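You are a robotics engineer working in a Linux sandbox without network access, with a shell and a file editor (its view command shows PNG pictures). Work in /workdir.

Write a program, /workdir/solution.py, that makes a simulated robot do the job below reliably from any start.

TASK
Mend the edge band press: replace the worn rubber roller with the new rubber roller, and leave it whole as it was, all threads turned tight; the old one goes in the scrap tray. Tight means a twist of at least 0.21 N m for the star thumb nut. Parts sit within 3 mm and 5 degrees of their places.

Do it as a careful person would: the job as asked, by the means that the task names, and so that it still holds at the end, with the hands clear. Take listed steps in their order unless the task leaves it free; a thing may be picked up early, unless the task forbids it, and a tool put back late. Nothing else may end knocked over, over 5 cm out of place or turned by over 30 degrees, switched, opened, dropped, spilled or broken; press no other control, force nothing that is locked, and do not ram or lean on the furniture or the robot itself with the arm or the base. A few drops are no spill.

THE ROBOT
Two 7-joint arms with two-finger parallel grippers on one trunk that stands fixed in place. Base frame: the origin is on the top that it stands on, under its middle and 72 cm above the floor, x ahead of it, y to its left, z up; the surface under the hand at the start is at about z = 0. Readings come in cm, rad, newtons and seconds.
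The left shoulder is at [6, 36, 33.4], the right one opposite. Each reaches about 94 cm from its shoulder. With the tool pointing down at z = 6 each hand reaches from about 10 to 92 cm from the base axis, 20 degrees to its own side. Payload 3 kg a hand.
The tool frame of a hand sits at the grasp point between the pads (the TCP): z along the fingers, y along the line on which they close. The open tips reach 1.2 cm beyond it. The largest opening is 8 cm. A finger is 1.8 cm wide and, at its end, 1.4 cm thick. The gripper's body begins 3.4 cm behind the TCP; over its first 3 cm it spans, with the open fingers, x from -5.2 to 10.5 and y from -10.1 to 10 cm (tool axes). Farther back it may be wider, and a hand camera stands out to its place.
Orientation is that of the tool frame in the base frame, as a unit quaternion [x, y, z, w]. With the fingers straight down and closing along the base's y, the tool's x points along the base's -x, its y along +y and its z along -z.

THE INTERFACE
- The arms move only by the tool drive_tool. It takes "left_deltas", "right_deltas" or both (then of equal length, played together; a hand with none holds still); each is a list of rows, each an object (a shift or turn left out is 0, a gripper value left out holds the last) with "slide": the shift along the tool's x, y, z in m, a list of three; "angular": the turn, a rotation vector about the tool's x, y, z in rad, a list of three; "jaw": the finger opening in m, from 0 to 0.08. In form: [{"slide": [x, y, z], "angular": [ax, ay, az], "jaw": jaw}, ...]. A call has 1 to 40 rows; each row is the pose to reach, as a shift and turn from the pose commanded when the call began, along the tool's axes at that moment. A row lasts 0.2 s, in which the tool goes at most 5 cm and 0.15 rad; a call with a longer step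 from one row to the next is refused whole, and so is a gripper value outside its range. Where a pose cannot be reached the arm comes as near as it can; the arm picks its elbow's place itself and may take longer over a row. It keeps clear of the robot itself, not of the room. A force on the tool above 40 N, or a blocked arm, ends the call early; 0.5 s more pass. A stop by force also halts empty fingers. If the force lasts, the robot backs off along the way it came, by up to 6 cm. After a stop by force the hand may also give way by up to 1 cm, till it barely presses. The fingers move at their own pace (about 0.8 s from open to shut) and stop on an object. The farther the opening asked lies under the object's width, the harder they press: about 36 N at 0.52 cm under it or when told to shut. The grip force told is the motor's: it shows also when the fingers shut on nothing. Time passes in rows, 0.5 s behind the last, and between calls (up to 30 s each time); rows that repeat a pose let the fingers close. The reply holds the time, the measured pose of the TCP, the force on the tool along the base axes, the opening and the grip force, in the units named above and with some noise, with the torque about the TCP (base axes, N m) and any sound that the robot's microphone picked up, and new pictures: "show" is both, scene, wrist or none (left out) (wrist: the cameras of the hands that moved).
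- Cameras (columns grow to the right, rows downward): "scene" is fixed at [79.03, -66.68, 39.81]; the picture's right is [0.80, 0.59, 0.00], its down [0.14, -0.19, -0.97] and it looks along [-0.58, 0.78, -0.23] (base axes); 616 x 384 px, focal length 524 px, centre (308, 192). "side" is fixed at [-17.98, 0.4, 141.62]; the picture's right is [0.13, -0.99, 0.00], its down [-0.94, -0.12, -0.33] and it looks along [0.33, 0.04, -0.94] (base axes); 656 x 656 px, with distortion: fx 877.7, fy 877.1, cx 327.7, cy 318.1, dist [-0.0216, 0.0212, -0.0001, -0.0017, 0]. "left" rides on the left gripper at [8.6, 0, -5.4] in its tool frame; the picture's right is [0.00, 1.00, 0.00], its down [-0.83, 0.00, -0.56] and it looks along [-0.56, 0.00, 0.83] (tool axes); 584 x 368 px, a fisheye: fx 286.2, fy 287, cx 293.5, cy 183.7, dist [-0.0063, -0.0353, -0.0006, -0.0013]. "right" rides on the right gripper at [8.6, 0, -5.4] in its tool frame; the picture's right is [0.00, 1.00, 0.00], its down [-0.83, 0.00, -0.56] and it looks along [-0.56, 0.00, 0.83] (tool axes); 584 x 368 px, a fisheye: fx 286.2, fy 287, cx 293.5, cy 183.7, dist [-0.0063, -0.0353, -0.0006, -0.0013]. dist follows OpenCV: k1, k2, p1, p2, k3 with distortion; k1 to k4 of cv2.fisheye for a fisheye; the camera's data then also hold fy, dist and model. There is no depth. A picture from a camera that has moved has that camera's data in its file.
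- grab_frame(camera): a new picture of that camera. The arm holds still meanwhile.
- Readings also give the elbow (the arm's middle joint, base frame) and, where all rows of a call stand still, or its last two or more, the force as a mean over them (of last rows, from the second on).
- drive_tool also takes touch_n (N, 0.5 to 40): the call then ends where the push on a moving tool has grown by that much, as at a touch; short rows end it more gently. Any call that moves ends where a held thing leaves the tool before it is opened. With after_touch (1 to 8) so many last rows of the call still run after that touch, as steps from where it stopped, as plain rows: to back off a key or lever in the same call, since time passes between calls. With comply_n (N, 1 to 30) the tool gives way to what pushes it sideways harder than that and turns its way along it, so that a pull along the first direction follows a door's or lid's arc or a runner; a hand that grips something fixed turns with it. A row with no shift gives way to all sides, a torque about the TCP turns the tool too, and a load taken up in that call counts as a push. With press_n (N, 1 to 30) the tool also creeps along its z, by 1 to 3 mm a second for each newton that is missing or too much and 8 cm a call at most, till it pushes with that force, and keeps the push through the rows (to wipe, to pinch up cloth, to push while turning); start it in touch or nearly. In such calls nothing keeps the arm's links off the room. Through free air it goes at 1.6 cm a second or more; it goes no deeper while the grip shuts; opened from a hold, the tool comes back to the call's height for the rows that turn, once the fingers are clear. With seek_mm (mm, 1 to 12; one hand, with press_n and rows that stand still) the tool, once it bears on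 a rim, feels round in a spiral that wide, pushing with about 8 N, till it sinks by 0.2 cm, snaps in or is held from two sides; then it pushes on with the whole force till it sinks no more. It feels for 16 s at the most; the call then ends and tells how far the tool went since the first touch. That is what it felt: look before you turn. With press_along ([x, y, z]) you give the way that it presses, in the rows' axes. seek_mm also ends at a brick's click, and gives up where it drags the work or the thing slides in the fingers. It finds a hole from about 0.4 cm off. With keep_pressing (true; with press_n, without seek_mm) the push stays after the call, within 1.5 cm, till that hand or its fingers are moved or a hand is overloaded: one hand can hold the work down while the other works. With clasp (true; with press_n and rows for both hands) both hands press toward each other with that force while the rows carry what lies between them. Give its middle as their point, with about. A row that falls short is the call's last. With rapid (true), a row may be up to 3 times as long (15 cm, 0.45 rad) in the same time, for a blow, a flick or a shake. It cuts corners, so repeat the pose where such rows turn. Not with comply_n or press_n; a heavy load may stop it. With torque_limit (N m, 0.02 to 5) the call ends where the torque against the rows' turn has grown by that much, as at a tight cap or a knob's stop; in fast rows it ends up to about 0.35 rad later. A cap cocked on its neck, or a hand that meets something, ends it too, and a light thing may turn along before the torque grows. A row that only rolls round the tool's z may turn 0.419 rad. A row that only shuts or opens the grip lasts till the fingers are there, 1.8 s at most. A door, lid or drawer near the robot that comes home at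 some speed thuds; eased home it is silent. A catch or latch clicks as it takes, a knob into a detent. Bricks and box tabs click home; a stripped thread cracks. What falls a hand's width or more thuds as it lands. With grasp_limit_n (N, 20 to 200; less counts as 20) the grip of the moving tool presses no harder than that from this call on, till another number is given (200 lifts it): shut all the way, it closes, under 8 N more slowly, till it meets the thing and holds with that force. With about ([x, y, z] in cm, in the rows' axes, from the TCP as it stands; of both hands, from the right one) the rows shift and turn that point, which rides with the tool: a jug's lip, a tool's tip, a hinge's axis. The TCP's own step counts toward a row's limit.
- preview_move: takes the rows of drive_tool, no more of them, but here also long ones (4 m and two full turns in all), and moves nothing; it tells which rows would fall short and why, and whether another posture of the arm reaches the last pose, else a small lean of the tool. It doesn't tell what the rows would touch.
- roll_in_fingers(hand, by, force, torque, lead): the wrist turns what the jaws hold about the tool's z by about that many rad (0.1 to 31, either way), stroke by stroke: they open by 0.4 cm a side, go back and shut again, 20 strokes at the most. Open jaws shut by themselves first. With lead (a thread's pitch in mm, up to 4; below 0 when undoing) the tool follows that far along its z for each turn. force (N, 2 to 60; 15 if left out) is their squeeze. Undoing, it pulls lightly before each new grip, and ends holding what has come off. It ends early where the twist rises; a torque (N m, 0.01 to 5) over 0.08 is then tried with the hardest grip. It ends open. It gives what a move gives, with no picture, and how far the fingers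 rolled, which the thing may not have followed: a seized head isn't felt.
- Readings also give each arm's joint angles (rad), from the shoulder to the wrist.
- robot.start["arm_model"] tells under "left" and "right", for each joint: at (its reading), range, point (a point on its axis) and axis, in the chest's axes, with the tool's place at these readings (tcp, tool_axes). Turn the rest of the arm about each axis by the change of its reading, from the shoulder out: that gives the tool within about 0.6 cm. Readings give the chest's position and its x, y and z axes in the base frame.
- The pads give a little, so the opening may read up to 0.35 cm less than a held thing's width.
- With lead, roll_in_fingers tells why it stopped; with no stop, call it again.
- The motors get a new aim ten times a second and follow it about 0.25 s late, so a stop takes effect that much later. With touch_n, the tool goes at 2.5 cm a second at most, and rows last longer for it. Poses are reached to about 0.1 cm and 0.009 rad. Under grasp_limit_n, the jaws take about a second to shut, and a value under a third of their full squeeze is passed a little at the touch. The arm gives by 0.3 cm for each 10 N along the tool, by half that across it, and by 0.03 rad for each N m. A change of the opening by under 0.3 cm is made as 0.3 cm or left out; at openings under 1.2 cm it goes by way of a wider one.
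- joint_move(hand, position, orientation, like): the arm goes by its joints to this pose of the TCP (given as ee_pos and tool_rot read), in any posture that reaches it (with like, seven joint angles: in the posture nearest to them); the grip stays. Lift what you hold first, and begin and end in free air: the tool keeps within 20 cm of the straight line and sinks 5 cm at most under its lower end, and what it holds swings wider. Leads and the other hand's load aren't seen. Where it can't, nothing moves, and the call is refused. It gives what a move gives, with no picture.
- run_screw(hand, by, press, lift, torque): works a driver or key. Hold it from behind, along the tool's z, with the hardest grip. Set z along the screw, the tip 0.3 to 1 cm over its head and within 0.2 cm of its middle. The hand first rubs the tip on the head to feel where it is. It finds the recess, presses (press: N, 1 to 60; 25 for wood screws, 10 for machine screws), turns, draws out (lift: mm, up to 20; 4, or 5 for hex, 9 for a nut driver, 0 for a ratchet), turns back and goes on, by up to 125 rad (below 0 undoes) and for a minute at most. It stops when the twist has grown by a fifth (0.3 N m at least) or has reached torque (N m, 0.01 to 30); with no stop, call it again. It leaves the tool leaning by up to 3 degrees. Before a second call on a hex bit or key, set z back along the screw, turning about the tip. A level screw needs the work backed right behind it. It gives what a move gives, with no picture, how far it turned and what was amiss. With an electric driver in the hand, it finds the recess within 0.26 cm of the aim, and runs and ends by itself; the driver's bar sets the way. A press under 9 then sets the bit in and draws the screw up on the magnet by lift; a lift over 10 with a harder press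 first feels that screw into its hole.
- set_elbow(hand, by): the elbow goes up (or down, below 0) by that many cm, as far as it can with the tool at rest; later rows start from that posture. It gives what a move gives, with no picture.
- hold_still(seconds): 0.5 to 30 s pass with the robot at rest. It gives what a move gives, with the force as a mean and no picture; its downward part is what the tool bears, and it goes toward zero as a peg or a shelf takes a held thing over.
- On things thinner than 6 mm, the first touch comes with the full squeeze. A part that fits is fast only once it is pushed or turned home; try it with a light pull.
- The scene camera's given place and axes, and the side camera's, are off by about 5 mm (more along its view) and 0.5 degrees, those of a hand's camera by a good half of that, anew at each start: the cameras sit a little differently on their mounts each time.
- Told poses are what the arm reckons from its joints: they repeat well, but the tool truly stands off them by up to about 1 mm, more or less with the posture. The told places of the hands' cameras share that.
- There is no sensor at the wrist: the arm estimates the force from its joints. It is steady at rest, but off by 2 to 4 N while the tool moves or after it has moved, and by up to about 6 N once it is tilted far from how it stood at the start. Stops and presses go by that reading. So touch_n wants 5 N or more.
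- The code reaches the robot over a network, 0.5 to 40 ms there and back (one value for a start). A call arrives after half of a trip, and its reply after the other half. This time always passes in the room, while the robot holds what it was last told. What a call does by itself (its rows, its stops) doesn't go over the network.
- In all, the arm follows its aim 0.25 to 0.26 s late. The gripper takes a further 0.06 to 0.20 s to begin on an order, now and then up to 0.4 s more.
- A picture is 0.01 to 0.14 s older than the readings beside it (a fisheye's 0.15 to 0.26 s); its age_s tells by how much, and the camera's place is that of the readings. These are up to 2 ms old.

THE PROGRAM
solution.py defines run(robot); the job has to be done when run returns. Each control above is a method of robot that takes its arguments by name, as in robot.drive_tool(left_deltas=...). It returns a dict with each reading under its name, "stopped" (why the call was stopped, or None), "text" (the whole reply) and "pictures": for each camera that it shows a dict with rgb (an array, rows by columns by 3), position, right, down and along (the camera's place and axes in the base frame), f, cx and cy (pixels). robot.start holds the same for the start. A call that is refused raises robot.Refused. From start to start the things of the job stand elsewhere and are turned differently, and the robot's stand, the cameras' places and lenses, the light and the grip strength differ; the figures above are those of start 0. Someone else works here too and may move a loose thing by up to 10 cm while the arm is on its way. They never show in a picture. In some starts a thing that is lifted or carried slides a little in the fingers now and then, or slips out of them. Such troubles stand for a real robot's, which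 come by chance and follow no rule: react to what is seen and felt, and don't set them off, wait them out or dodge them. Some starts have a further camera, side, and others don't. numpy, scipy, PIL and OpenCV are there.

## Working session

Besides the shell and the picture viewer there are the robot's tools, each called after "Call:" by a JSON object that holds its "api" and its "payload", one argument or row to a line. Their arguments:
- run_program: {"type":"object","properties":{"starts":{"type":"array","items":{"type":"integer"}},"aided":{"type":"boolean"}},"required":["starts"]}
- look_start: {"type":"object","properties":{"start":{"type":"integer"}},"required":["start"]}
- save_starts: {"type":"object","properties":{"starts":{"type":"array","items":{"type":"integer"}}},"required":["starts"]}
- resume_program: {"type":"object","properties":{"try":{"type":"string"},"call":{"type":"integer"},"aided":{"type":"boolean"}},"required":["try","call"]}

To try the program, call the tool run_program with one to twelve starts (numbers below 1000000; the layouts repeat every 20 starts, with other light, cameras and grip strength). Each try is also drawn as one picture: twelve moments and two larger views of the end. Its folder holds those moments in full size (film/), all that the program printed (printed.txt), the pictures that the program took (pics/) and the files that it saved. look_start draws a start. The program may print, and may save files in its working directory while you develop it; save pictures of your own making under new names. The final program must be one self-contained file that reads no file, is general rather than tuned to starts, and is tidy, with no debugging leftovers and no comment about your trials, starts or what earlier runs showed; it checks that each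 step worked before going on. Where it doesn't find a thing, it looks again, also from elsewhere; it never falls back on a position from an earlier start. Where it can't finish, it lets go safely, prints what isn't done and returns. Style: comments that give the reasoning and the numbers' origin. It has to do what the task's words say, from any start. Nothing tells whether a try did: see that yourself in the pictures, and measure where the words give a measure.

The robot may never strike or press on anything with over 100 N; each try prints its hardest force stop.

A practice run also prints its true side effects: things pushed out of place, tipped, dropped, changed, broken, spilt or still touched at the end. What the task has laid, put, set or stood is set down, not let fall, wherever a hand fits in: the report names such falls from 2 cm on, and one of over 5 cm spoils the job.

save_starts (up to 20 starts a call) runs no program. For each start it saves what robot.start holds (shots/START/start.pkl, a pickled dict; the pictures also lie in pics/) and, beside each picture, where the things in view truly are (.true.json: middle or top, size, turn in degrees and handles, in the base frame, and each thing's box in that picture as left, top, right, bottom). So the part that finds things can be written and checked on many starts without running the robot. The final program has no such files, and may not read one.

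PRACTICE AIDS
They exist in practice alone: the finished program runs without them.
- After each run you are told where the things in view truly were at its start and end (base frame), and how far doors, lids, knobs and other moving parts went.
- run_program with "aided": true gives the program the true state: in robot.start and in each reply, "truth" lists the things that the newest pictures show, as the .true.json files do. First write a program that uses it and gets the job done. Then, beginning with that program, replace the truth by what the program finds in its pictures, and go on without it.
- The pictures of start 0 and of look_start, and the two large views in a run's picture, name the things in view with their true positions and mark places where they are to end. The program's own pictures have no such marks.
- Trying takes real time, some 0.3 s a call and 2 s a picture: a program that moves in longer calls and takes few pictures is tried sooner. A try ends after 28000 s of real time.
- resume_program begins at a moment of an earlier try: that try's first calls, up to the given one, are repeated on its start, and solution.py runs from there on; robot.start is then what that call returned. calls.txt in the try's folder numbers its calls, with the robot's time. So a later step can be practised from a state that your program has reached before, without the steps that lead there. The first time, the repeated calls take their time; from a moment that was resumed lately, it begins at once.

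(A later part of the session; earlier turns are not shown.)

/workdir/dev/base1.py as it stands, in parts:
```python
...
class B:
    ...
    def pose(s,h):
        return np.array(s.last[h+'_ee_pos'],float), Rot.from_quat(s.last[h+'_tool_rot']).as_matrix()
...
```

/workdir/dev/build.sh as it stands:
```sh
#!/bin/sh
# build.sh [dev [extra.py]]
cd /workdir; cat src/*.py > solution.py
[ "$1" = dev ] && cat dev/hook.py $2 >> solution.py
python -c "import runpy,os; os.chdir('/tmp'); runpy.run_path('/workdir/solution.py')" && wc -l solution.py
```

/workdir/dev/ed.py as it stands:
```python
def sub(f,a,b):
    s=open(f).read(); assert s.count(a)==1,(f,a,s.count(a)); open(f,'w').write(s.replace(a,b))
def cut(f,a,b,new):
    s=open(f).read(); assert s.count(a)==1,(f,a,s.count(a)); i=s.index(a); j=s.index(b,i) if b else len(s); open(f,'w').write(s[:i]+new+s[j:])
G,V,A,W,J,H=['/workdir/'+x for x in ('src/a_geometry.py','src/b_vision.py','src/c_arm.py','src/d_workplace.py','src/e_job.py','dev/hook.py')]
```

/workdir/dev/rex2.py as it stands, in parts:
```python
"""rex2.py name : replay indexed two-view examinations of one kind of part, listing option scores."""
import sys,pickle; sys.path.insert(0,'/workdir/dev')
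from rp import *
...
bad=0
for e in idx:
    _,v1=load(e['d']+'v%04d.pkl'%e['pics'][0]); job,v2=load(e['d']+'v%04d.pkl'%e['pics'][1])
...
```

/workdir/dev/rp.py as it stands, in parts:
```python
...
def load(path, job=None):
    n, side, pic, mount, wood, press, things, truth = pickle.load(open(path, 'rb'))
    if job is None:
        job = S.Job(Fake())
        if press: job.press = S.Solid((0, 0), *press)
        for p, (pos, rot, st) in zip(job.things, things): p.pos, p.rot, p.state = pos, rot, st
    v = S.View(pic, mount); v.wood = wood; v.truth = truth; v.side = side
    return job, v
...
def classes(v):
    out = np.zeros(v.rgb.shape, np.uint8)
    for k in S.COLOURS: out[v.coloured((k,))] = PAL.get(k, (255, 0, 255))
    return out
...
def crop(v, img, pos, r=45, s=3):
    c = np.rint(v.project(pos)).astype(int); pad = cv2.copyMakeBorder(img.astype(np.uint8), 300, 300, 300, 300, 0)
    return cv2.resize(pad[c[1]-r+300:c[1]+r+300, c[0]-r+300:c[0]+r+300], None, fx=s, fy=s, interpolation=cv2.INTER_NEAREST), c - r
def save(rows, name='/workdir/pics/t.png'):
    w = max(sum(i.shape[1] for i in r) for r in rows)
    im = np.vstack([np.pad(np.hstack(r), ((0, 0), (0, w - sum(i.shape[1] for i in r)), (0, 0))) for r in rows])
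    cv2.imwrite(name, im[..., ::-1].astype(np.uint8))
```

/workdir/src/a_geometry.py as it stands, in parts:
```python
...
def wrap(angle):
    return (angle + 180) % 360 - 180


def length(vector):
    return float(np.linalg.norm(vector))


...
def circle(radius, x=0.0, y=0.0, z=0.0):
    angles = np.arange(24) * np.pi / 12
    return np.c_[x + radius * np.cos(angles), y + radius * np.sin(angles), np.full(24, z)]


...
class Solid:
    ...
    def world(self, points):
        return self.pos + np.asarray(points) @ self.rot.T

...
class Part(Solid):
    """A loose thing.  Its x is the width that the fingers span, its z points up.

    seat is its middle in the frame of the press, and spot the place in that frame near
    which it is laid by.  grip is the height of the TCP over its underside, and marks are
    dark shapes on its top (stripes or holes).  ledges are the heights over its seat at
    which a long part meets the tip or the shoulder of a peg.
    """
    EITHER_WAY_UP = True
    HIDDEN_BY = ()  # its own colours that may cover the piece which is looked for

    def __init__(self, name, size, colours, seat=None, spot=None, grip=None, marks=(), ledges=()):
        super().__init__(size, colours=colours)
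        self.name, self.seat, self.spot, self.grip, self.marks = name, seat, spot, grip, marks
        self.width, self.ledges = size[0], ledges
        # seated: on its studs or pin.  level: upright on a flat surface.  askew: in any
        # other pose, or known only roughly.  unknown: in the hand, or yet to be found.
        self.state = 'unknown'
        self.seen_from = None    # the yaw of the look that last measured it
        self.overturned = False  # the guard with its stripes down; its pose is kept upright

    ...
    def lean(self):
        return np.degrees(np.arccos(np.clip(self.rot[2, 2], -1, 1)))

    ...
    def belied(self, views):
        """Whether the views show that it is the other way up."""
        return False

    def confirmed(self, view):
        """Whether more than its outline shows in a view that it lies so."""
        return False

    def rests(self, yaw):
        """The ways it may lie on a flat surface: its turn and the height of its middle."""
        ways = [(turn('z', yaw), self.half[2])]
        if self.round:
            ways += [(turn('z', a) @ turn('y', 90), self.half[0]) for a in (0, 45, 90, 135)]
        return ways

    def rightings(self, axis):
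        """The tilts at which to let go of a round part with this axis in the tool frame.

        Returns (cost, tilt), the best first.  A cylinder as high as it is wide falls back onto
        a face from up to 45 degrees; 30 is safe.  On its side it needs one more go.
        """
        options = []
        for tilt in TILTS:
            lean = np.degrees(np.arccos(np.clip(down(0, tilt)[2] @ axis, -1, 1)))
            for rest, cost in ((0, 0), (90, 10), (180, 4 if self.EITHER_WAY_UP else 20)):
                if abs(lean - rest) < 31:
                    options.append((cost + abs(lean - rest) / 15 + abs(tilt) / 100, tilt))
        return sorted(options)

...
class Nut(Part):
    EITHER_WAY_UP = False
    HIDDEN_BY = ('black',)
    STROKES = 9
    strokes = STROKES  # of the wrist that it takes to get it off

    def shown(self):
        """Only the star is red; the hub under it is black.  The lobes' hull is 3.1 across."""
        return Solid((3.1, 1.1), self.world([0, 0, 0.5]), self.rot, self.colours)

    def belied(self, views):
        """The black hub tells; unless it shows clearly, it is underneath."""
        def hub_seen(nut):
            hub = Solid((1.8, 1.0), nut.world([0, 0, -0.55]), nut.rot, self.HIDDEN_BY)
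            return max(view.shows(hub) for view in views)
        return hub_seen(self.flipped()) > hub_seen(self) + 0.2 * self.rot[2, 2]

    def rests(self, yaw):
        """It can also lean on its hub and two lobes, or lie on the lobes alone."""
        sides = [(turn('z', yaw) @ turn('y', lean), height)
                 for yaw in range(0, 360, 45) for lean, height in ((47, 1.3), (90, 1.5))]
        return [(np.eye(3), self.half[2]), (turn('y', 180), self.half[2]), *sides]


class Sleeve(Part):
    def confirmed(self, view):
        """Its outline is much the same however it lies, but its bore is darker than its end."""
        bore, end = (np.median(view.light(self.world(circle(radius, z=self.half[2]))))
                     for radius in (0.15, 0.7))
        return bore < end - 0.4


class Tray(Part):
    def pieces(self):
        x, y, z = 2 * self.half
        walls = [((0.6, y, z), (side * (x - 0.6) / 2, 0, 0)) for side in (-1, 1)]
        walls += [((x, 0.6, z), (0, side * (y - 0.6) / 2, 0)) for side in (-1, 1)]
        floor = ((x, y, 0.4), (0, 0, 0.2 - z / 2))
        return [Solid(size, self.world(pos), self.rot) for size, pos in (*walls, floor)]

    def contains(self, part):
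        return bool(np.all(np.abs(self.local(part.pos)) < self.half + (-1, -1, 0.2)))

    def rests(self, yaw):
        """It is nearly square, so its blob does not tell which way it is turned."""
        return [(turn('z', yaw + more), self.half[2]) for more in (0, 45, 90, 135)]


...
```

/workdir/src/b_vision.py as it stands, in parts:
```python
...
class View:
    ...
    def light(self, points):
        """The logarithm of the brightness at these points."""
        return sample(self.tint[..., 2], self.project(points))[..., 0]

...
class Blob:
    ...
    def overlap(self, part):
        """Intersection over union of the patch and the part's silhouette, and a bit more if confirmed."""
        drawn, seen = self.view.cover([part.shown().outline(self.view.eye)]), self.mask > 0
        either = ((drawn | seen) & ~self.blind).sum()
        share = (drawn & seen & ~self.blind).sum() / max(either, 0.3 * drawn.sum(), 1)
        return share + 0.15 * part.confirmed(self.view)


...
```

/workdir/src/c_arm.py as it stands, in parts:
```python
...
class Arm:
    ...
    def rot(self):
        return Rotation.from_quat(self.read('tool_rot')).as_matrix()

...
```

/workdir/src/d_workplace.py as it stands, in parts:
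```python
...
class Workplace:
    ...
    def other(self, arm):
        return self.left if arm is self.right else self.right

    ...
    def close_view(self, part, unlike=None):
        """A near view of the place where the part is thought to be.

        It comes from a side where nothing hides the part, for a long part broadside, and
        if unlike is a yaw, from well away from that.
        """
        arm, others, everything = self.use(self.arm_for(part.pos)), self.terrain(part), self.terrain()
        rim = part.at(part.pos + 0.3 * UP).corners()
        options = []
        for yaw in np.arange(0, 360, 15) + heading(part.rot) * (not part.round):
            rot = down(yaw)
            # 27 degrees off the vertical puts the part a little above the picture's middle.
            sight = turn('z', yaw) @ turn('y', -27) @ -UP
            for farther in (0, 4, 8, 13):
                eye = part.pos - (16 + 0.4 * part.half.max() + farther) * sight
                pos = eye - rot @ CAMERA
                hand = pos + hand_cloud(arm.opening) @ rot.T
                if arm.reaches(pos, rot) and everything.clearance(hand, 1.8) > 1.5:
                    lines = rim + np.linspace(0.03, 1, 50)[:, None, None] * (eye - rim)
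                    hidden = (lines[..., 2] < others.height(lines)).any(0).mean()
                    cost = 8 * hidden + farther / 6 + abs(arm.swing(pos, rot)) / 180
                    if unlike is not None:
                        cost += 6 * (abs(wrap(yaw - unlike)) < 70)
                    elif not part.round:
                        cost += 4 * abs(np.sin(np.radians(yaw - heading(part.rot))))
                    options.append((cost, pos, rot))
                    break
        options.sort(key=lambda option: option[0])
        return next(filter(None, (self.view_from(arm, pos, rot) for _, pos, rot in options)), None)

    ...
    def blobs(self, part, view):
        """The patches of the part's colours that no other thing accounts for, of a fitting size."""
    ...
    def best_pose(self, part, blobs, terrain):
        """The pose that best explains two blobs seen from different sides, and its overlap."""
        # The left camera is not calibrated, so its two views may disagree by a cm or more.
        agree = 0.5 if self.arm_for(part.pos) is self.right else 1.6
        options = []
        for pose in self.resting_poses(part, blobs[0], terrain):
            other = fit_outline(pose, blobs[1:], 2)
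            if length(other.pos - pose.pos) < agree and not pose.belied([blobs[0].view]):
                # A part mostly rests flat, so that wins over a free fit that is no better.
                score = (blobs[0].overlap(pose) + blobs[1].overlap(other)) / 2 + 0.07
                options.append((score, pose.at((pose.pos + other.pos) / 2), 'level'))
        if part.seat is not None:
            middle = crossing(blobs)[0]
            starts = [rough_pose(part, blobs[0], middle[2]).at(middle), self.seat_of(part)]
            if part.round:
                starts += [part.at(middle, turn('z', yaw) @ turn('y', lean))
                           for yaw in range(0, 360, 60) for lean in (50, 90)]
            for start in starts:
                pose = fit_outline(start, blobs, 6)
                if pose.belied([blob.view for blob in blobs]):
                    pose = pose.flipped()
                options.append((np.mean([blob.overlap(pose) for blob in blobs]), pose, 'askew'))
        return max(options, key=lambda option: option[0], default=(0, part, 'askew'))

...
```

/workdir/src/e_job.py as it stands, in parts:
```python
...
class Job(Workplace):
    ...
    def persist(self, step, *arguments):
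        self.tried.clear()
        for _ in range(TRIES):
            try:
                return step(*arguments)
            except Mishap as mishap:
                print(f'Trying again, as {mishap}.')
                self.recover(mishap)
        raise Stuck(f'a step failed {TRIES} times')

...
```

```bash
cd /workdir; cat > /tmp/e12.py <<'EOF'
import sys; sys.path.insert(0,'/workdir/dev')
from ed import *
sub(G,'''        return bore < end - 0.4
''','''        sight = view.eye - self.pos
        return bore < end - 0.4 and self.rot[:, 2] @ sight > 0.6 * length(sight)
''')
sub(G,'''    HIDDEN_BY = ()  # its own colours that may cover the piece which is looked for
''','''    HIDDEN_BY = ()  # its own colours that may cover the piece which is looked for
    APART = 70      # two views that differ by this much in yaw tell how it lies
    TIPS = 31       # a cylinder as high as it is wide falls back onto its face from up to 45
''')
sub(G,'''        Returns (cost, tilt), the best first.  A cylinder as high as it is wide falls back onto
        a face from up to 45 degrees; 30 is safe.  On its side it needs one more go.
''','''        Returns (cost, tilt), the best first.  If it ends on its side, it needs one more go.
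''')
sub(G,'''                if abs(lean - rest) < 31:
''','''                if abs(lean - rest) < (31 if rest else self.TIPS):
''')
sub(G,'''    HIDDEN_BY = ('black',)
''','''    HIDDEN_BY = ('black',)
    APART = 170  # from the side that it leans towards, it looks upright
    TIPS = 21    # it topples off its narrow hub from 31
''')
sub(W,'''                        cost += 6 * (abs(wrap(yaw - unlike)) < 70)
''','''                        apart = abs(wrap(yaw - unlike))
                        cost += 6 * (apart < 70) + max(part.APART - apart, 0) / 45
''')
sub(W,'''            if length(other.pos - pose.pos) < agree and not pose.belied([blobs[0].view]):
                # A part mostly rests flat, so that wins over a free fit that is no better.
                score = (blobs[0].overlap(pose) + blobs[1].overlap(other)) / 2 + 0.07
''','''            off = length(other.pos - pose.pos) / agree
            if off < 1 and not pose.belied([blobs[0].view]):
                # A part mostly rests on a flat place, and mostly upright; so that wins over
                # a fit that is hardly better.
                score = (blobs[0].overlap(pose) + blobs[1].overlap(other)) / 2
                score += 0.07 * (1 - off ** 2) + 0.02 * (pose.lean() < 1)
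''')
EOF
python /tmp/e12.py; grep -n "def rightings" -A14 src/a_geometry.py
(timeout 570 python dev/rex2.py nut v > /tmp/nut.txt 2>&1 &) ; timeout 570 python dev/rex2.py spacer; sleep 120; cat /tmp/nut.txt
```

```text
214:    def rightings(self, axis):
215-        """The tilts at which to let go of a round part with this axis in the tool frame.
216-
217-        Returns (cost, tilt), the best first.  If it ends on its side, it needs one more go.
218-        """
219-        options = []
220-        for tilt in TILTS:
221-            lean = np.degrees(np.arccos(np.clip(down(0, tilt)[2] @ axis, -1, 1)))
222-            for rest, cost in ((0, 0), (90, 10), (180, 4 if self.EITHER_WAY_UP else 20)):
223-                if abs(lean - rest) < (31 if rest else self.TIPS):
224-                    options.append((cost + abs(lean - rest) / 15 + abs(tilt) / 100, tilt))
225-        return sorted(options)
226-
227-    def settled(self, terrain):
228-        """The part as it comes to rest when it is let go like this."""
024_start43/ [183, 187] [  6.3 -17.3   2.8] true 90 got 48 err 0.8 askew 0.77 BAD
024_start43/ [679, 683] [ 12.4 -23.6   2.8] true 90 got 0 err 0.1 level 0.69 BAD
025_start68/ [314, 318] [ 10.9 -28.2   2.7] true 0 got 39 err 0.2 askew 1.00 BAD
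026_start73/ [696, 700] [ 10.3 -25.8   2.8] true 90 got 0 err 0.1 level 0.96 BAD
4 of 68
024_start26/ [571, 575] [ 16.1 -19.2   2.9] true 0 got 76 err 1.1 askew 0.75 BAD
024_start42/ [86, 90] [  6.7 -24.3   2.9] true 180 got 154 err 0.4 askew 0.74 BAD
```

```bash
cd /workdir; cat /tmp/nut.txt; pkill -f rex2.py; cat > /tmp/e13.py <<'EOF'
import sys; sys.path.insert(0,'/workdir/dev')
from ed import *
sub(G,'''    def confirmed(self, view):
        """Whether more than its outline shows in a view that it lies so."""
        return False
''','''    def credit(self, view):
        """What speaks for this pose besides its outline, in shares of that."""
        return 0.0
''')
cut(G,'''class Sleeve(Part):''','''class Tray(Part):''','''class Sleeve(Part):
    def credit(self, view):
        """Its outline is much the same however it lies, but its bore is darker than its end."""
        bore, end = (np.median(view.light(self.world(circle(radius, z=self.half[2]))))
                     for radius in (0.15, 0.7))
        sight = view.eye - self.pos
        return 0.15 * (bore < end - 0.4 and self.rot[:, 2] @ sight > 0.6 * length(sight))


''')
sub(G,'''    def rests(self, yaw):
        """It can also lean''','''    def credit(self, view):
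        """It seldom leans, so that must fit better than by chance."""
        return -0.02 * (20 < self.lean() < 70)

    def rests(self, yaw):
        """It can also lean''')
sub(V,'''        """Intersection over union of the patch and the part's silhouette, and a bit more if confirmed."""
''','''        """Intersection over union of the patch and the part's silhouette, with the part's credit."""
''')
sub(V,'share + 0.15 * part.confirmed(self.view)','share + part.credit(self.view)')
sub(W,'''                # A part mostly rests on a flat place, and mostly upright; so that wins over
                # a fit that is hardly better.
                score = (blobs[0].overlap(pose) + blobs[1].overlap(other)) / 2
                score += 0.07 * (1 - off ** 2) + 0.02 * (pose.lean() < 1)
''','''                # A part mostly rests flat, so that wins over a free fit that is no better.
                score = (blobs[0].overlap(pose) + blobs[1].overlap(other)) / 2 + 0.07 * (1 - off ** 2)
''')
EOF
python /tmp/e13.py
cat > /tmp/v.py <<'EOF'
import sys; sys.path.insert(0,'/workdir/dev')
from rp import *
import pickle
idx=pickle.load(open('/workdir/dev/idx.pkl','rb'))
row=[]
for run,n in (('024_start43',187),('024_start43',683),('026_start73',700),('024_start42',90)):
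    e=[e for e in idx if run in e['d'] and e['pics'][-1]==n][0]
    for k in e['pics']:
        job,v=load(e['d']+'v%04d.pkl'%k); row.append([crop(v,v.rgb,e['true'],28,3)[0],crop(v,classes(v),e['true'],28,3)[0]])
save([[r[0] for r in row],[r[1] for r in row]])
EOF
python /tmp/v.py
```

```text
024_start26/ [571, 575] [ 16.1 -19.2   2.9] true 0 got 76 err 1.1 askew 0.75 BAD
024_start42/ [86, 90] [  6.7 -24.3   2.9] true 180 got 154 err 0.4 askew 0.74 BAD
```

View /workdir/pics/t.png

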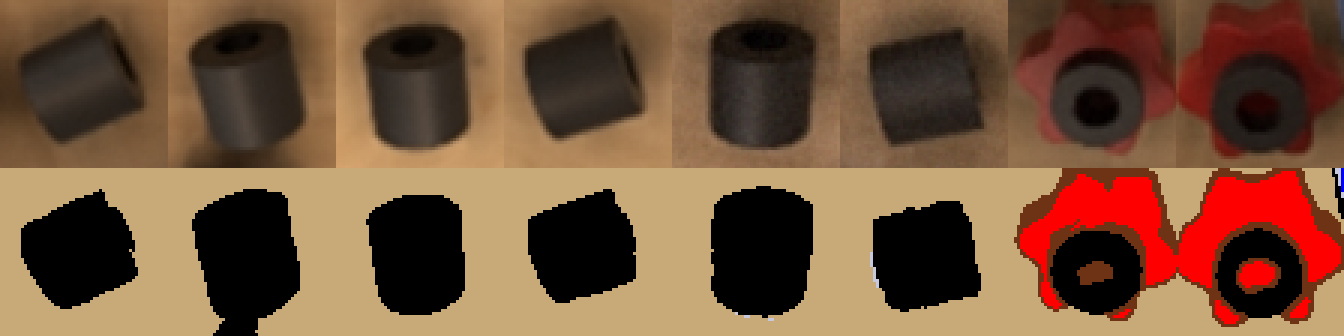

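```bash
cd /workdir; sed -i 's/^for e in idx:/import os\nk=int(os.environ.get("K",-1)); idx=idx if k<0 else idx[k::2]\nfor e in idx:/' dev/rex2.py
(K=0 timeout 570 python dev/rex2.py spacer > /tmp/a.txt 2>&1 &) ; K=1 timeout 570 python dev/rex2.py spacer; sleep 15; cat /tmp/a.txt
```

```text
024_start43/ [183, 187] [  6.3 -17.3   2.8] true 90 got 48 err 0.8 askew 0.77 BAD
1 of 34
025_start68/ [314, 318] [ 10.9 -28.2   2.7] true 0 got 39 err 0.2 askew 1.00 BAD
1 of 34
```

```bash
cd /workdir; cat dev/exp_peg.py; cat dev/exp_drop.py; awk 'length>110{print FILENAME": "FNR": "length}' src/*.py
```

```text
# practice: let the load go while it is on, or just over, its pegs
def _extra(px, J):
    global _rng
    _rng = np.random.default_rng(int(abs(px.start['right_ee_pos'][0] * 100 + px.start['left_ee_pos'][1] * 1000)) + SEED)
_seen = set()
def _drop(arm):
    arm.call('drive_tool', **{f'{arm.side}_deltas': [{'jaw': (arm.load.width + 0.6) / 100}] * 2})
    part, arm.load = arm.carried(), None
    arm.opening = part.width + 0.6
    _log('DROP', part.name, np.round(part.pos, 1))
    raise Slip(arm, part)
_lift = Job.lift_clear
def lift_clear(self, arm):
    key = (id(arm.part), 'off')
    if key not in _seen and arm.load.state == 'seated':
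        _seen.add(key)
        if _rng.random() < CHANCE:
            rise = -self.terrain().clearance(arm.carried().cloud(), 0.4)
            arm.feel_to(arm.pos[2] + _rng.uniform(0.1, max(rise, 0) + 1.8), step=0.45); _drop(arm)
    return _lift(self, arm)
Job.lift_clear = lift_clear
_lower = Job.lower_onto_pegs
def lower_onto_pegs(self, pos, rot, terrain, slack):
    arm = self.right; key = (id(arm.part), 'on')
    if key not in _seen:
        _seen.add(key)
        if _rng.random() < CHANCE:
            arm.travel(pos, rot, terrain); arm.feel(np.r_[pos[:2], arm.pos[2] - _rng.uniform(0.05, 1.9)], rot); _drop(arm)
    return _lower(self, pos, rot, terrain, slack)
Job.lower_onto_pegs = lower_onto_pegs
CHANCE, SEED = 0.55, 0

# practice: let the load fall at a random moment of some carries
_follow = Arm.follow
def _extra(px, J):
    global _rng
    _rng = np.random.default_rng(int(abs(px.start['right_ee_pos'][0] * 100 + px.start['left_ee_pos'][1] * 1000)) + SEED)
_count = {}
def follow(self, poses, step):
    if self.load and len(poses) > 3 and self.part.name in DROP and _count.get(id(self.part), 0) < MOST and _rng.random() < CHANCE:
        _count[id(self.part)] = _count.get(id(self.part), 0) + 1
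        poses = self.thinned(poses, step, 0.13)[:38]
        k = _rng.integers(1, len(poses) + 1)
        rows = self.rows(poses[:k + 2]); rows[max(0, min(k, len(rows)) - 1)]['jaw'] = (self.load.width + 0.6) / 100
        self.call('drive_tool', **{f'{self.side}_deltas': rows + rows[-1:]})
        part, self.load = self.carried(), None
        self.opening = part.width + 0.6
        _log('DROP', part.name, np.round(part.pos, 1))
        raise Slip(self, part)
    return _follow(self, poses, step)
Arm.follow = follow
DROP, MOST, CHANCE, SEED = ('star nut', 'finger guard', 'spacer sleeve', 'yoke', 'brass collar', 'worn roller', 'new roller'), 1, 0.45, 0
src/e_job.py: 461: 116
```

```bash
cd /workdir; dev/build.sh dev dev/exp_peg.py
```

```text
2040 solution.py
```

Call:
{"api": "run_program", "payload": {
  "starts": [76,77,78,79,80,81],
  "aided": true
}}

```text
start 76: the program ran to its end; ended at 1873 s after 1111 calls; force stops 0; side effects: none; picture: runs/027_start76/film.png
truly, at the start (base frame, cm): steel roller middle [27.9, 18.0, 6.8], turned -90.0 degrees; steel roller middle [27.9, 8.0, 6.8], turned -90.0 degrees; new rubber roller middle [30.6, -5.4, 3.8], turned 41.0 degrees; brass collar middle [27.9, 13.0, 8.8], turned -90.0 degrees; roller yoke middle [27.9, 13.0, 9.8], turned -90.0 degrees; spacer sleeve middle [27.9, 22.8, 11.1], turned -90.0 degrees; finger guard middle [27.9, 13.0, 12.3], turned -90.0 degrees; star thumb nut middle [27.9, 22.8, 13.6], turned -90.0 degrees; star thumb nut middle [27.9, 3.2, 13.6], turned -90.0 degrees; worn rubber roller middle [27.9, 13.0, 6.2], turned -90.0 degrees; scrap top [28.9, -19.0, 2.2], turned -90.0 degrees; press leaflet middle [64.4, 35.5, 13.3], turned -90.0 degrees; hinge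 leaflet middle [64.4, -9.5, 13.3], turned -90.0 degrees; lid middle [81.0, 11.0, 23.6], turned 70.0 degrees; press job board middle [36.9, 13.0, 1.9], turned -90.0 degrees; scrap tray middle [28.9, -19.0, 3.6], turned -90.0 degrees
truly, at the end (base frame, cm): steel roller middle [28.0, 18.0, 6.8], turned -90.0 degrees; steel roller middle [27.9, 8.0, 6.8], turned -90.0 degrees; new rubber roller middle [28.0, 13.0, 6.2], turned 21.0 degrees; brass collar middle [28.0, 13.0, 8.8], turned -117.0 degrees; roller yoke middle [28.0, 13.0, 9.8], turned -90.0 degrees; spacer sleeve middle [27.9, 3.2, 11.1], turned -80.0 degrees; finger guard middle [28.0, 12.9, 12.3], turned -90.0 degrees; star thumb nut middle [28.0, 22.8, 13.6], turned 14.0 degrees; star thumb nut middle [27.9, 3.2, 13.6], turned -144.0 degrees; worn rubber roller middle [29.3, -19.0, 4.2], turned -59.0 degrees; scrap top [29.0, -19.0, 2.2], turned -90.0 degrees
14 messages; last: The press is mended, and the worn roller is in the scrap tray.

start 77: the program ran to its end; ended at 1622 s after 1219 calls; force stops 0; side effects: none; picture: runs/027_start77/film.png
truly, at the start (base frame, cm): steel roller middle [27.9, 8.0, 6.8], turned -90.0 degrees; steel roller middle [27.9, -2.0, 6.8], turned -90.0 degrees; new rubber roller middle [34.1, -18.3, 3.8], turned -110.0 degrees; brass collar middle [27.9, 3.0, 8.8], turned -90.0 degrees; roller yoke middle [27.9, 3.0, 9.8], turned -90.0 degrees; finger guard middle [27.9, 3.0, 12.3], turned -90.0 degrees; star thumb nut middle [27.9, 12.8, 13.6], turned -90.0 degrees; star thumb nut middle [27.9, -6.8, 13.6], turned -90.0 degrees; worn rubber roller middle [27.9, 3.0, 6.2], turned -90.0 degrees; scrap top [21.1, -22.6, 2.2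], turned 146.0 degrees; lid middle [81.0, 1.0, 23.6], turned 70.0 degrees; press leaflet middle [64.4, 25.5, 13.3], turned -90.0 degrees; hinge leaflet middle [64.4, -19.5, 13.3], turned -90.0 degrees; white spirit bottle middle [81.0, 1.0, 12.2], turned 70.0 degrees; press job board middle [36.9, 3.0, 1.9], turned -90.0 degrees
truly, at the end (base frame, cm): steel roller middle [27.9, 8.0, 6.8], turned -90.0 degrees; steel roller middle [27.9, -2.0, 6.8], turned -90.0 degrees; new rubber roller middle [27.8, 3.0, 6.2], turned -100.0 degrees; brass collar middle [27.8, 3.1, 8.8], turned 79.0 degrees; roller yoke middle [27.8, 3.0, 9.8], turned -90.0 degrees; spacer sleeve middle [27.8, 12.8, 11.1], turned -141.0 degrees; finger guard middle [27.8, 3.0, 12.3], turned -90.0 degrees; star thumb nut middle [35.0, -20.1, 2.9], turned -87.0 degrees; star thumb nut middle [39.7, -16.0, 3.4], turned -158.0 degrees; worn rubber roller middle [20.8, -23.0, 4.2], turned -130.0 degrees; scrap top [21.1, -22.6, 2.2], turned 146.0 degrees
19 messages; last: Stopped, as a step failed 10 times.  Not done: star nut put on, star nut put on, work inspected.

start 78: the program ran to its end; ended at 2010 s after 1141 calls; force stops 0; side effects: none; picture: runs/027_start78/film.png
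truly, at the start (base frame, cm): steel roller middle [27.9, 18.0, 6.8], turned -90.0 degrees; steel roller middle [27.9, 8.0, 6.8], turned -90.0 degrees; new rubber roller middle [27.8, -3.2, 3.8], turned 88.0 degrees; brass collar middle [27.9, 13.0, 8.8], turned -90.0 degrees; roller yoke middle [27.9, 13.0, 9.8], turned -90.0 degrees; spacer sleeve middle [27.9, 3.2, 11.1], turned -90.0 degrees; finger guard middle [27.9, 13.0, 12.3], turned -90.0 degrees; star thumb nut middle [27.9, 22.8, 13.6], turned -90.0 degrees; star thumb nut middle [27.9, 3.2, 13.6], turned -90.0 degrees; worn rubber roller middle [27.9, 13.0, 6.2], turned -90.0 degrees; scrap top [28.9, -19.0, 2.2], turned -90.0 degrees; hinge leaflet middle [64.4, -9.5, 13.3], turned -90.0 degrees; lid middle [81.0, 11.0, 23.6], turned 70.0 degrees; press leaflet middle [64.4, 35.5, 13.3], turned -90.0 degrees; white spirit bottle middle [81.0, 11.0, 12.2], turned 70.0 degrees; press job board middle [36.9, 13.0, 1.9], turned -90.0 degrees
truly, at the end (base frame, cm): steel roller middle [27.9, 18.0, 6.8], turned -90.0 degrees; steel roller middle [27.9, 8.0, 6.8], turned -90.0 degrees; new rubber roller middle [27.9, 13.0, 6.2], turned 108.0 degrees; brass collar middle [28.0, 13.0, 8.8], turned 63.0 degrees; roller yoke middle [27.9, 13.1, 9.8], turned -90.0 degrees; spacer sleeve middle [27.9, 3.2, 11.1], turned -110.0 degrees; finger guard middle [27.9, 13.1, 12.3], turned -90.0 degrees; star thumb nut middle [27.9, 22.8, 13.6], turned -69.0 degrees; star thumb nut middle [27.9, 3.2, 13.6], turned -85.0 degrees; worn rubber roller middle [29.5, -18.7, 4.2], turned -110.0 degrees; scrap top [29.0, -19.0, 2.2], turned -90.0 degrees
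12 messages; last: The press is mended, and the worn roller is in the scrap tray.

start 79: the program ran to its end; ended at 1520 s after 888 calls; force stops 0; side effects: none; picture: runs/027_start79/film.png
truly, at the start (base frame, cm): steel roller middle [27.9, 18.0, 6.8], turned -90.0 degrees; steel roller middle [27.9, 8.0, 6.8], turned -90.0 degrees; new rubber roller middle [15.9, -12.2, 2.1], turned -92.0 degrees; brass collar middle [27.9, 13.0, 8.8], turned -90.0 degrees; roller yoke middle [27.9, 13.0, 9.8], turned -90.0 degrees; finger guard middle [27.9, 13.0, 12.3], turned -90.0 degrees; star thumb nut middle [27.9, 22.8, 13.6], turned -90.0 degrees; star thumb nut middle [27.9, 3.2, 13.6], turned -90.0 degrees; worn rubber roller middle [27.9, 13.0, 6.2], turned -90.0 degrees; scrap top [28.9, -19.0, 2.2], turned -90.0 degrees; hinge leaflet middle [64.4, -9.5, 13.3], turned -90.0 degrees; press leaflet middle [64.4, 35.5, 13.3], turned -90.0 degrees; press job board middle [36.9, 13.0, 1.9], turned -90.0 degrees; scrap tray middle [28.9, -19.0, 3.6], turned -90.0 degrees; lid middle [81.0, 11.0, 23.6], turned 70.0 degrees; press base middle [27.4, 13.0, 7.8], turned -90.0 degrees
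truly, at the end (base frame, cm): steel roller middle [28.0, 17.9, 6.8], turned -90.0 degrees; steel roller middle [27.9, 7.9, 6.8], turned -90.0 degrees; new rubber roller middle [27.9, 13.0, 6.2], turned -96.0 degrees; brass collar middle [28.0, 12.9, 8.8], turned -63.0 degrees; roller yoke middle [28.0, 13.0, 9.8], turned -90.0 degrees; spacer sleeve middle [28.0, 3.1, 11.1], turned -29.0 degrees; finger guard middle [28.0, 12.9, 12.3], turned -90.0 degrees; star thumb nut middle [28.0, 22.7, 13.6], turned 115.0 degrees; star thumb nut middle [27.9, 3.1, 13.6], turned 39.0 degrees; worn rubber roller middle [29.1, -19.1, 4.2], turned -84.0 degrees; scrap top [28.9, -19.0, 2.2], turned -90.0 degrees
7 messages; last: The press is mended, and the worn roller is in the scrap tray.

start 80: the program ran to its end; ended at 1671 s after 1067 calls; force stops 0; side effects: none; picture: runs/027_start80/film.png
truly, at the start (base frame, cm): steel roller middle [22.9, 13.0, 6.8], turned -90.0 degrees; steel roller middle [22.9, 3.0, 6.8], turned -90.0 degrees; new rubber roller middle [15.7, -11.3, 3.8], turned 124.0 degrees; brass collar middle [22.9, 8.0, 8.8], turned -90.0 degrees; roller yoke middle [22.9, 8.0, 9.8], turned -90.0 degrees; spacer sleeve middle [22.9, 17.8, 11.1], turned -90.0 degrees; spacer sleeve middle [22.9, -1.8, 11.1], turned -90.0 degrees; finger guard middle [22.9, 8.0, 12.3], turned -90.0 degrees; star thumb nut middle [22.9, 17.8, 13.6], turned -90.0 degrees; star thumb nut middle [22.9, -1.8, 13.6], turned -90.0 degrees; worn rubber roller middle [22.9, 8.0, 6.2], turned -90.0 degrees; press leaflet middle [59.4, 30.5, 13.3], turned -90.0 degrees; hinge leaflet middle [59.4, -14.5, 13.3], turned -90.0 degrees; lid middle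 [76.0, 6.0, 23.6], turned 70.0 degrees
truly, at the end (base frame, cm): steel roller middle [22.9, 13.0, 6.8], turned -90.0 degrees; steel roller middle [22.9, 3.0, 6.8], turned -90.0 degrees; new rubber roller middle [23.0, 8.0, 6.2], turned 104.0 degrees; brass collar middle [23.0, 8.0, 8.8], turned 55.0 degrees; roller yoke middle [23.0, 8.0, 9.8], turned -90.0 degrees; spacer sleeve middle [22.9, 17.8, 11.1], turned 69.0 degrees; spacer sleeve middle [22.9, -1.8, 11.1], turned -40.0 degrees; finger guard middle [23.0, 8.1, 12.3], turned -90.0 degrees; star thumb nut middle [24.0, 27.4, 3.3], turned -6.0 degrees; star thumb nut middle [37.7, -13.8, 3.1], turned 166.0 degrees; worn rubber roller middle [24.4, -23.7, 4.2], turned -70.0 degrees; scrap top [24.0, -24.1, 2.2], turned -90.0 degrees
19 messages; last: Stopped, as a step failed 10 times.  Not done: star nut put on, star nut put on, work inspected.

start 81: the program ran to its end; ended at 1623 s after 929 calls; force stops 0; side effects: none; picture: runs/027_start81/film.png
truly, at the start (base frame, cm): steel roller middle [22.9, 23.0, 6.8], turned -90.0 degrees; steel roller middle [22.9, 13.0, 6.8], turned -90.0 degrees; new rubber roller middle [19.9, -1.0, 3.8], turned -90.0 degrees; brass collar middle [22.9, 18.0, 8.8], turned -90.0 degrees; roller yoke middle [22.9, 18.0, 9.8], turned -90.0 degrees; spacer sleeve middle [22.9, 27.8, 11.1], turned -90.0 degrees; spacer sleeve middle [22.9, 8.2, 11.1], turned -90.0 degrees; finger guard middle [22.9, 18.0, 12.3], turned -90.0 degrees; star thumb nut middle [22.9, 27.8, 13.6], turned -90.0 degrees; star thumb nut middle [22.9, 8.2, 13.6], turned -90.0 degrees; worn rubber roller middle [22.9, 18.0, 6.2], turned -90.0 degrees; scrap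 top [23.9, -14.0, 2.2], turned -90.0 degrees; lid middle [76.0, 16.0, 23.6], turned 70.0 degrees; hinge leaflet middle [59.4, -4.5, 13.3], turned -90.0 degrees; white spirit bottle middle [76.0, 16.0, 12.2], turned 70.0 degrees; press leaflet middle [59.4, 40.5, 13.3], turned -90.0 degrees
truly, at the end (base frame, cm): steel roller middle [23.0, 23.0, 6.8], turned -90.0 degrees; steel roller middle [23.0, 13.0, 6.8], turned -90.0 degrees; new rubber roller middle [22.9, 18.0, 6.2], turned -71.0 degrees; brass collar middle [23.0, 18.0, 8.8], turned -94.0 degrees; roller yoke middle [23.0, 18.1, 9.8], turned -90.0 degrees; spacer sleeve middle [23.0, 27.8, 11.1], turned -25.0 degrees; spacer sleeve middle [22.9, 8.2, 11.1], turned -111.0 degrees; finger guard middle [23.0, 17.9, 12.3], turned -90.0 degrees; star thumb nut middle [23.0, 27.8, 13.6], turned -177.0 degrees; star thumb nut middle [23.0, 8.2, 13.6], turned -22.0 degrees; worn rubber roller middle [23.9, -14.2, 4.2], turned -90.0 degrees; scrap top [23.9, -14.0, 2.2], turned -90.0 degrees; lid middle [76.0, 16.0, 23.6], turned 70.0 degrees
10 messages; last: The press is mended, and the worn roller is in the scrap tray.
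```

```bash
cd /workdir; for s in 77 80; do echo == $s; awk '/^STEP.*put_on star nut/{on=1} on' runs/027_start$s/log.txt | grep -E "^(STEP|SAY|EXAM|DROP|LOWER|INHAND|DRAG)" | sed -e "s/array//; s/'TRUE', //; s/Trying again, as //; s/star nut//" | cut -c1-135; done
```

```text
== 77
STEP 853 t1297 put_on 
EXAM  True level [ 40.7  -19.81   2.85] lean 0 yaw 2.67 ([40.8, -19.9, 2.9], 0, 65.0, 'err', ([-0.1 ,  0.09, -0.05]))
SAY the  slipped out of the fingers.
EXAM  True askew [ 39.49 -15.9    3.3 ] lean 90 yaw -67.63 ([39.7, -16.0, 3.4], 90, -158.0, 'err', ([-0.21,  0.1 , -0.1 ]))
EXAM  True askew [ 41.68 -20.74   2.85] lean 180 yaw 9.70 ([41.8, -20.8, 2.9], 180, -51.0, 'err', ([-0.12,  0.06, -0.05]))
EXAM  True askew [ 41.67 -20.71   2.85] lean 180 yaw -1.15 ([41.8, -20.8, 2.9], 180, -51.0, 'err', ([-0.13,  0.09, -0.05]))
INHAND release  [ 0.1  -0.03 -0.06] tilt 120
EXAM  True askew [ 34.28 -21.64   2.85] lean 180 yaw -4.04 ([34.4, -21.7, 2.9], 180, -113.0, 'err', ([-0.12,  0.06, -0.05]))
INHAND release  [ 0.01 -0.01 -0.01] tilt 120
EXAM  True askew [ 32.89 -19.92   2.85] lean 180 yaw -10.54 ([33.0, -20.0, 2.9], 180, 55.0, 'err', ([-0.11,  0.08, -0.05]))
INHAND release  [ 0.15  0.02 -0.13] tilt 120
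EXAM  True askew [ 34.49 -21.24   2.85] lean 180 yaw -2.17 ([34.6, -21.3, 2.9], 180, -55.0, 'err', ([-0.11,  0.06, -0.05]))
INHAND release  [ 0.06  0.01 -0.08] tilt 110
EXAM  True level [ 34.95 -22.62   2.85] lean 0 yaw -2.87 ([35.1, -22.7, 2.9], 0, -97.0, 'err', ([-0.15,  0.08, -0.05]))
SAY the hand finds no way to the seat of the .
INHAND release  [-0.17 -0.04 -0.03] tilt 1
SAY the right hand finds no way to a view of the board.
SAY the right hand finds no way to a view of the board.
SAY the right hand finds no way to a view of the board.
SAY the right hand finds no way to a view of the board.
SAY the right hand finds no way to a view of the board.
SAY the right hand finds no way to a view of the board.
SAY the right hand finds no way to a view of the board.
SAY the right hand finds no way to a view of the board.
SAY Stopped, as a step failed 10 times.  Not done:  put on, star nut put on, work inspected.
== 80
STEP 754 t1189 put_on 
EXAM  True level [40.01 -7.89  2.85] lean 0 yaw 2.08 ([39.9, -8.0, 2.9], 0, -145.0, 'err', ([ 0.11,  0.11, -0.05]))
DROP  [23.  18.  16.5]
SAY the  slipped out of the fingers.
EXAM  True askew [23.98 28.05  3.3 ] lean 90 yaw 75.90 ([24.0, 28.1, 3.3], 90, -12.0, 'err', ([-0.02, -0.05, -0.  ]))
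EXAM  True askew [24.05 28.03  3.3 ] lean 90 yaw 77.26 ([24.0, 28.1, 3.3], 90, -12.0, 'err', ([ 0.05, -0.07, -0.  ]))
DRAGGED  [24.3 29.   3.3] True
EXAM  True askew [24.16 28.21  3.3 ] lean 90 yaw 84.07 ([24.1, 28.3, 3.3], 90, -7.0, 'err', ([ 0.06, -0.09, -0.  ]))
DRAGGED  [24.1 27.2  3.3] True
EXAM  True askew [24.01 27.4   3.3 ] lean 90 yaw 83.59 ([24.0, 27.4, 3.3], 90, -6.0, 'err', ([ 0.01, -0.  , -0.  ]))
SAY the right hand cannot get at the .
EXAM  True askew [24.04 27.34  3.3 ] lean 90 yaw 82.38 ([24.0, 27.4, 3.3], 90, -6.0, 'err', ([ 0.04, -0.06, -0.  ]))
SAY the right hand cannot get at the .
EXAM  True askew [23.99 27.35  3.3 ] lean 90 yaw 82.66 ([24.0, 27.4, 3.3], 90, -6.0, 'err', ([-0.01, -0.05, -0.  ]))
SAY the right hand cannot get at the .
EXAM  True askew [23.98 27.33  3.3 ] lean 90 yaw 82.38 ([24.0, 27.4, 3.3], 90, -6.0, 'err', ([-0.02, -0.07, -0.  ]))
SAY the right hand cannot get at the .
EXAM  True askew [24.   27.34  3.3 ] lean 90 yaw 83.26 ([24.0, 27.4, 3.3], 90, -6.0, 'err', ([-0.  , -0.06, -0.  ]))
SAY the right hand cannot get at the .
EXAM  True askew [24.   27.34  3.3 ] lean 90 yaw 83.23 ([24.0, 27.4, 3.3], 90, -6.0, 'err', ([-0.  , -0.06, -0.  ]))
SAY the right hand cannot get at the .
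EXAM  True askew [23.99 27.33  3.3 ] lean 90 yaw 82.65 ([24.0, 27.4, 3.3], 90, -6.0, 'err', ([-0.01, -0.07, -0.  ]))
SAY the right hand cannot get at the .
EXAM  True askew [24.02 27.34  3.3 ] lean 90 yaw 83.04 ([24.0, 27.4, 3.3], 90, -6.0, 'err', ([ 0.02, -0.06, -0.  ]))
SAY the right hand cannot get at the .
EXAM  True askew [24.   27.34  3.3 ] lean 90 yaw 82.54 ([24.0, 27.4, 3.3], 90, -6.0, 'err', ([-0.  , -0.06, -0.  ]))
SAY the right hand cannot get at the .
SAY Stopped, as a step failed 10 times.  Not done:  put on, star nut put on, work inspected.
```

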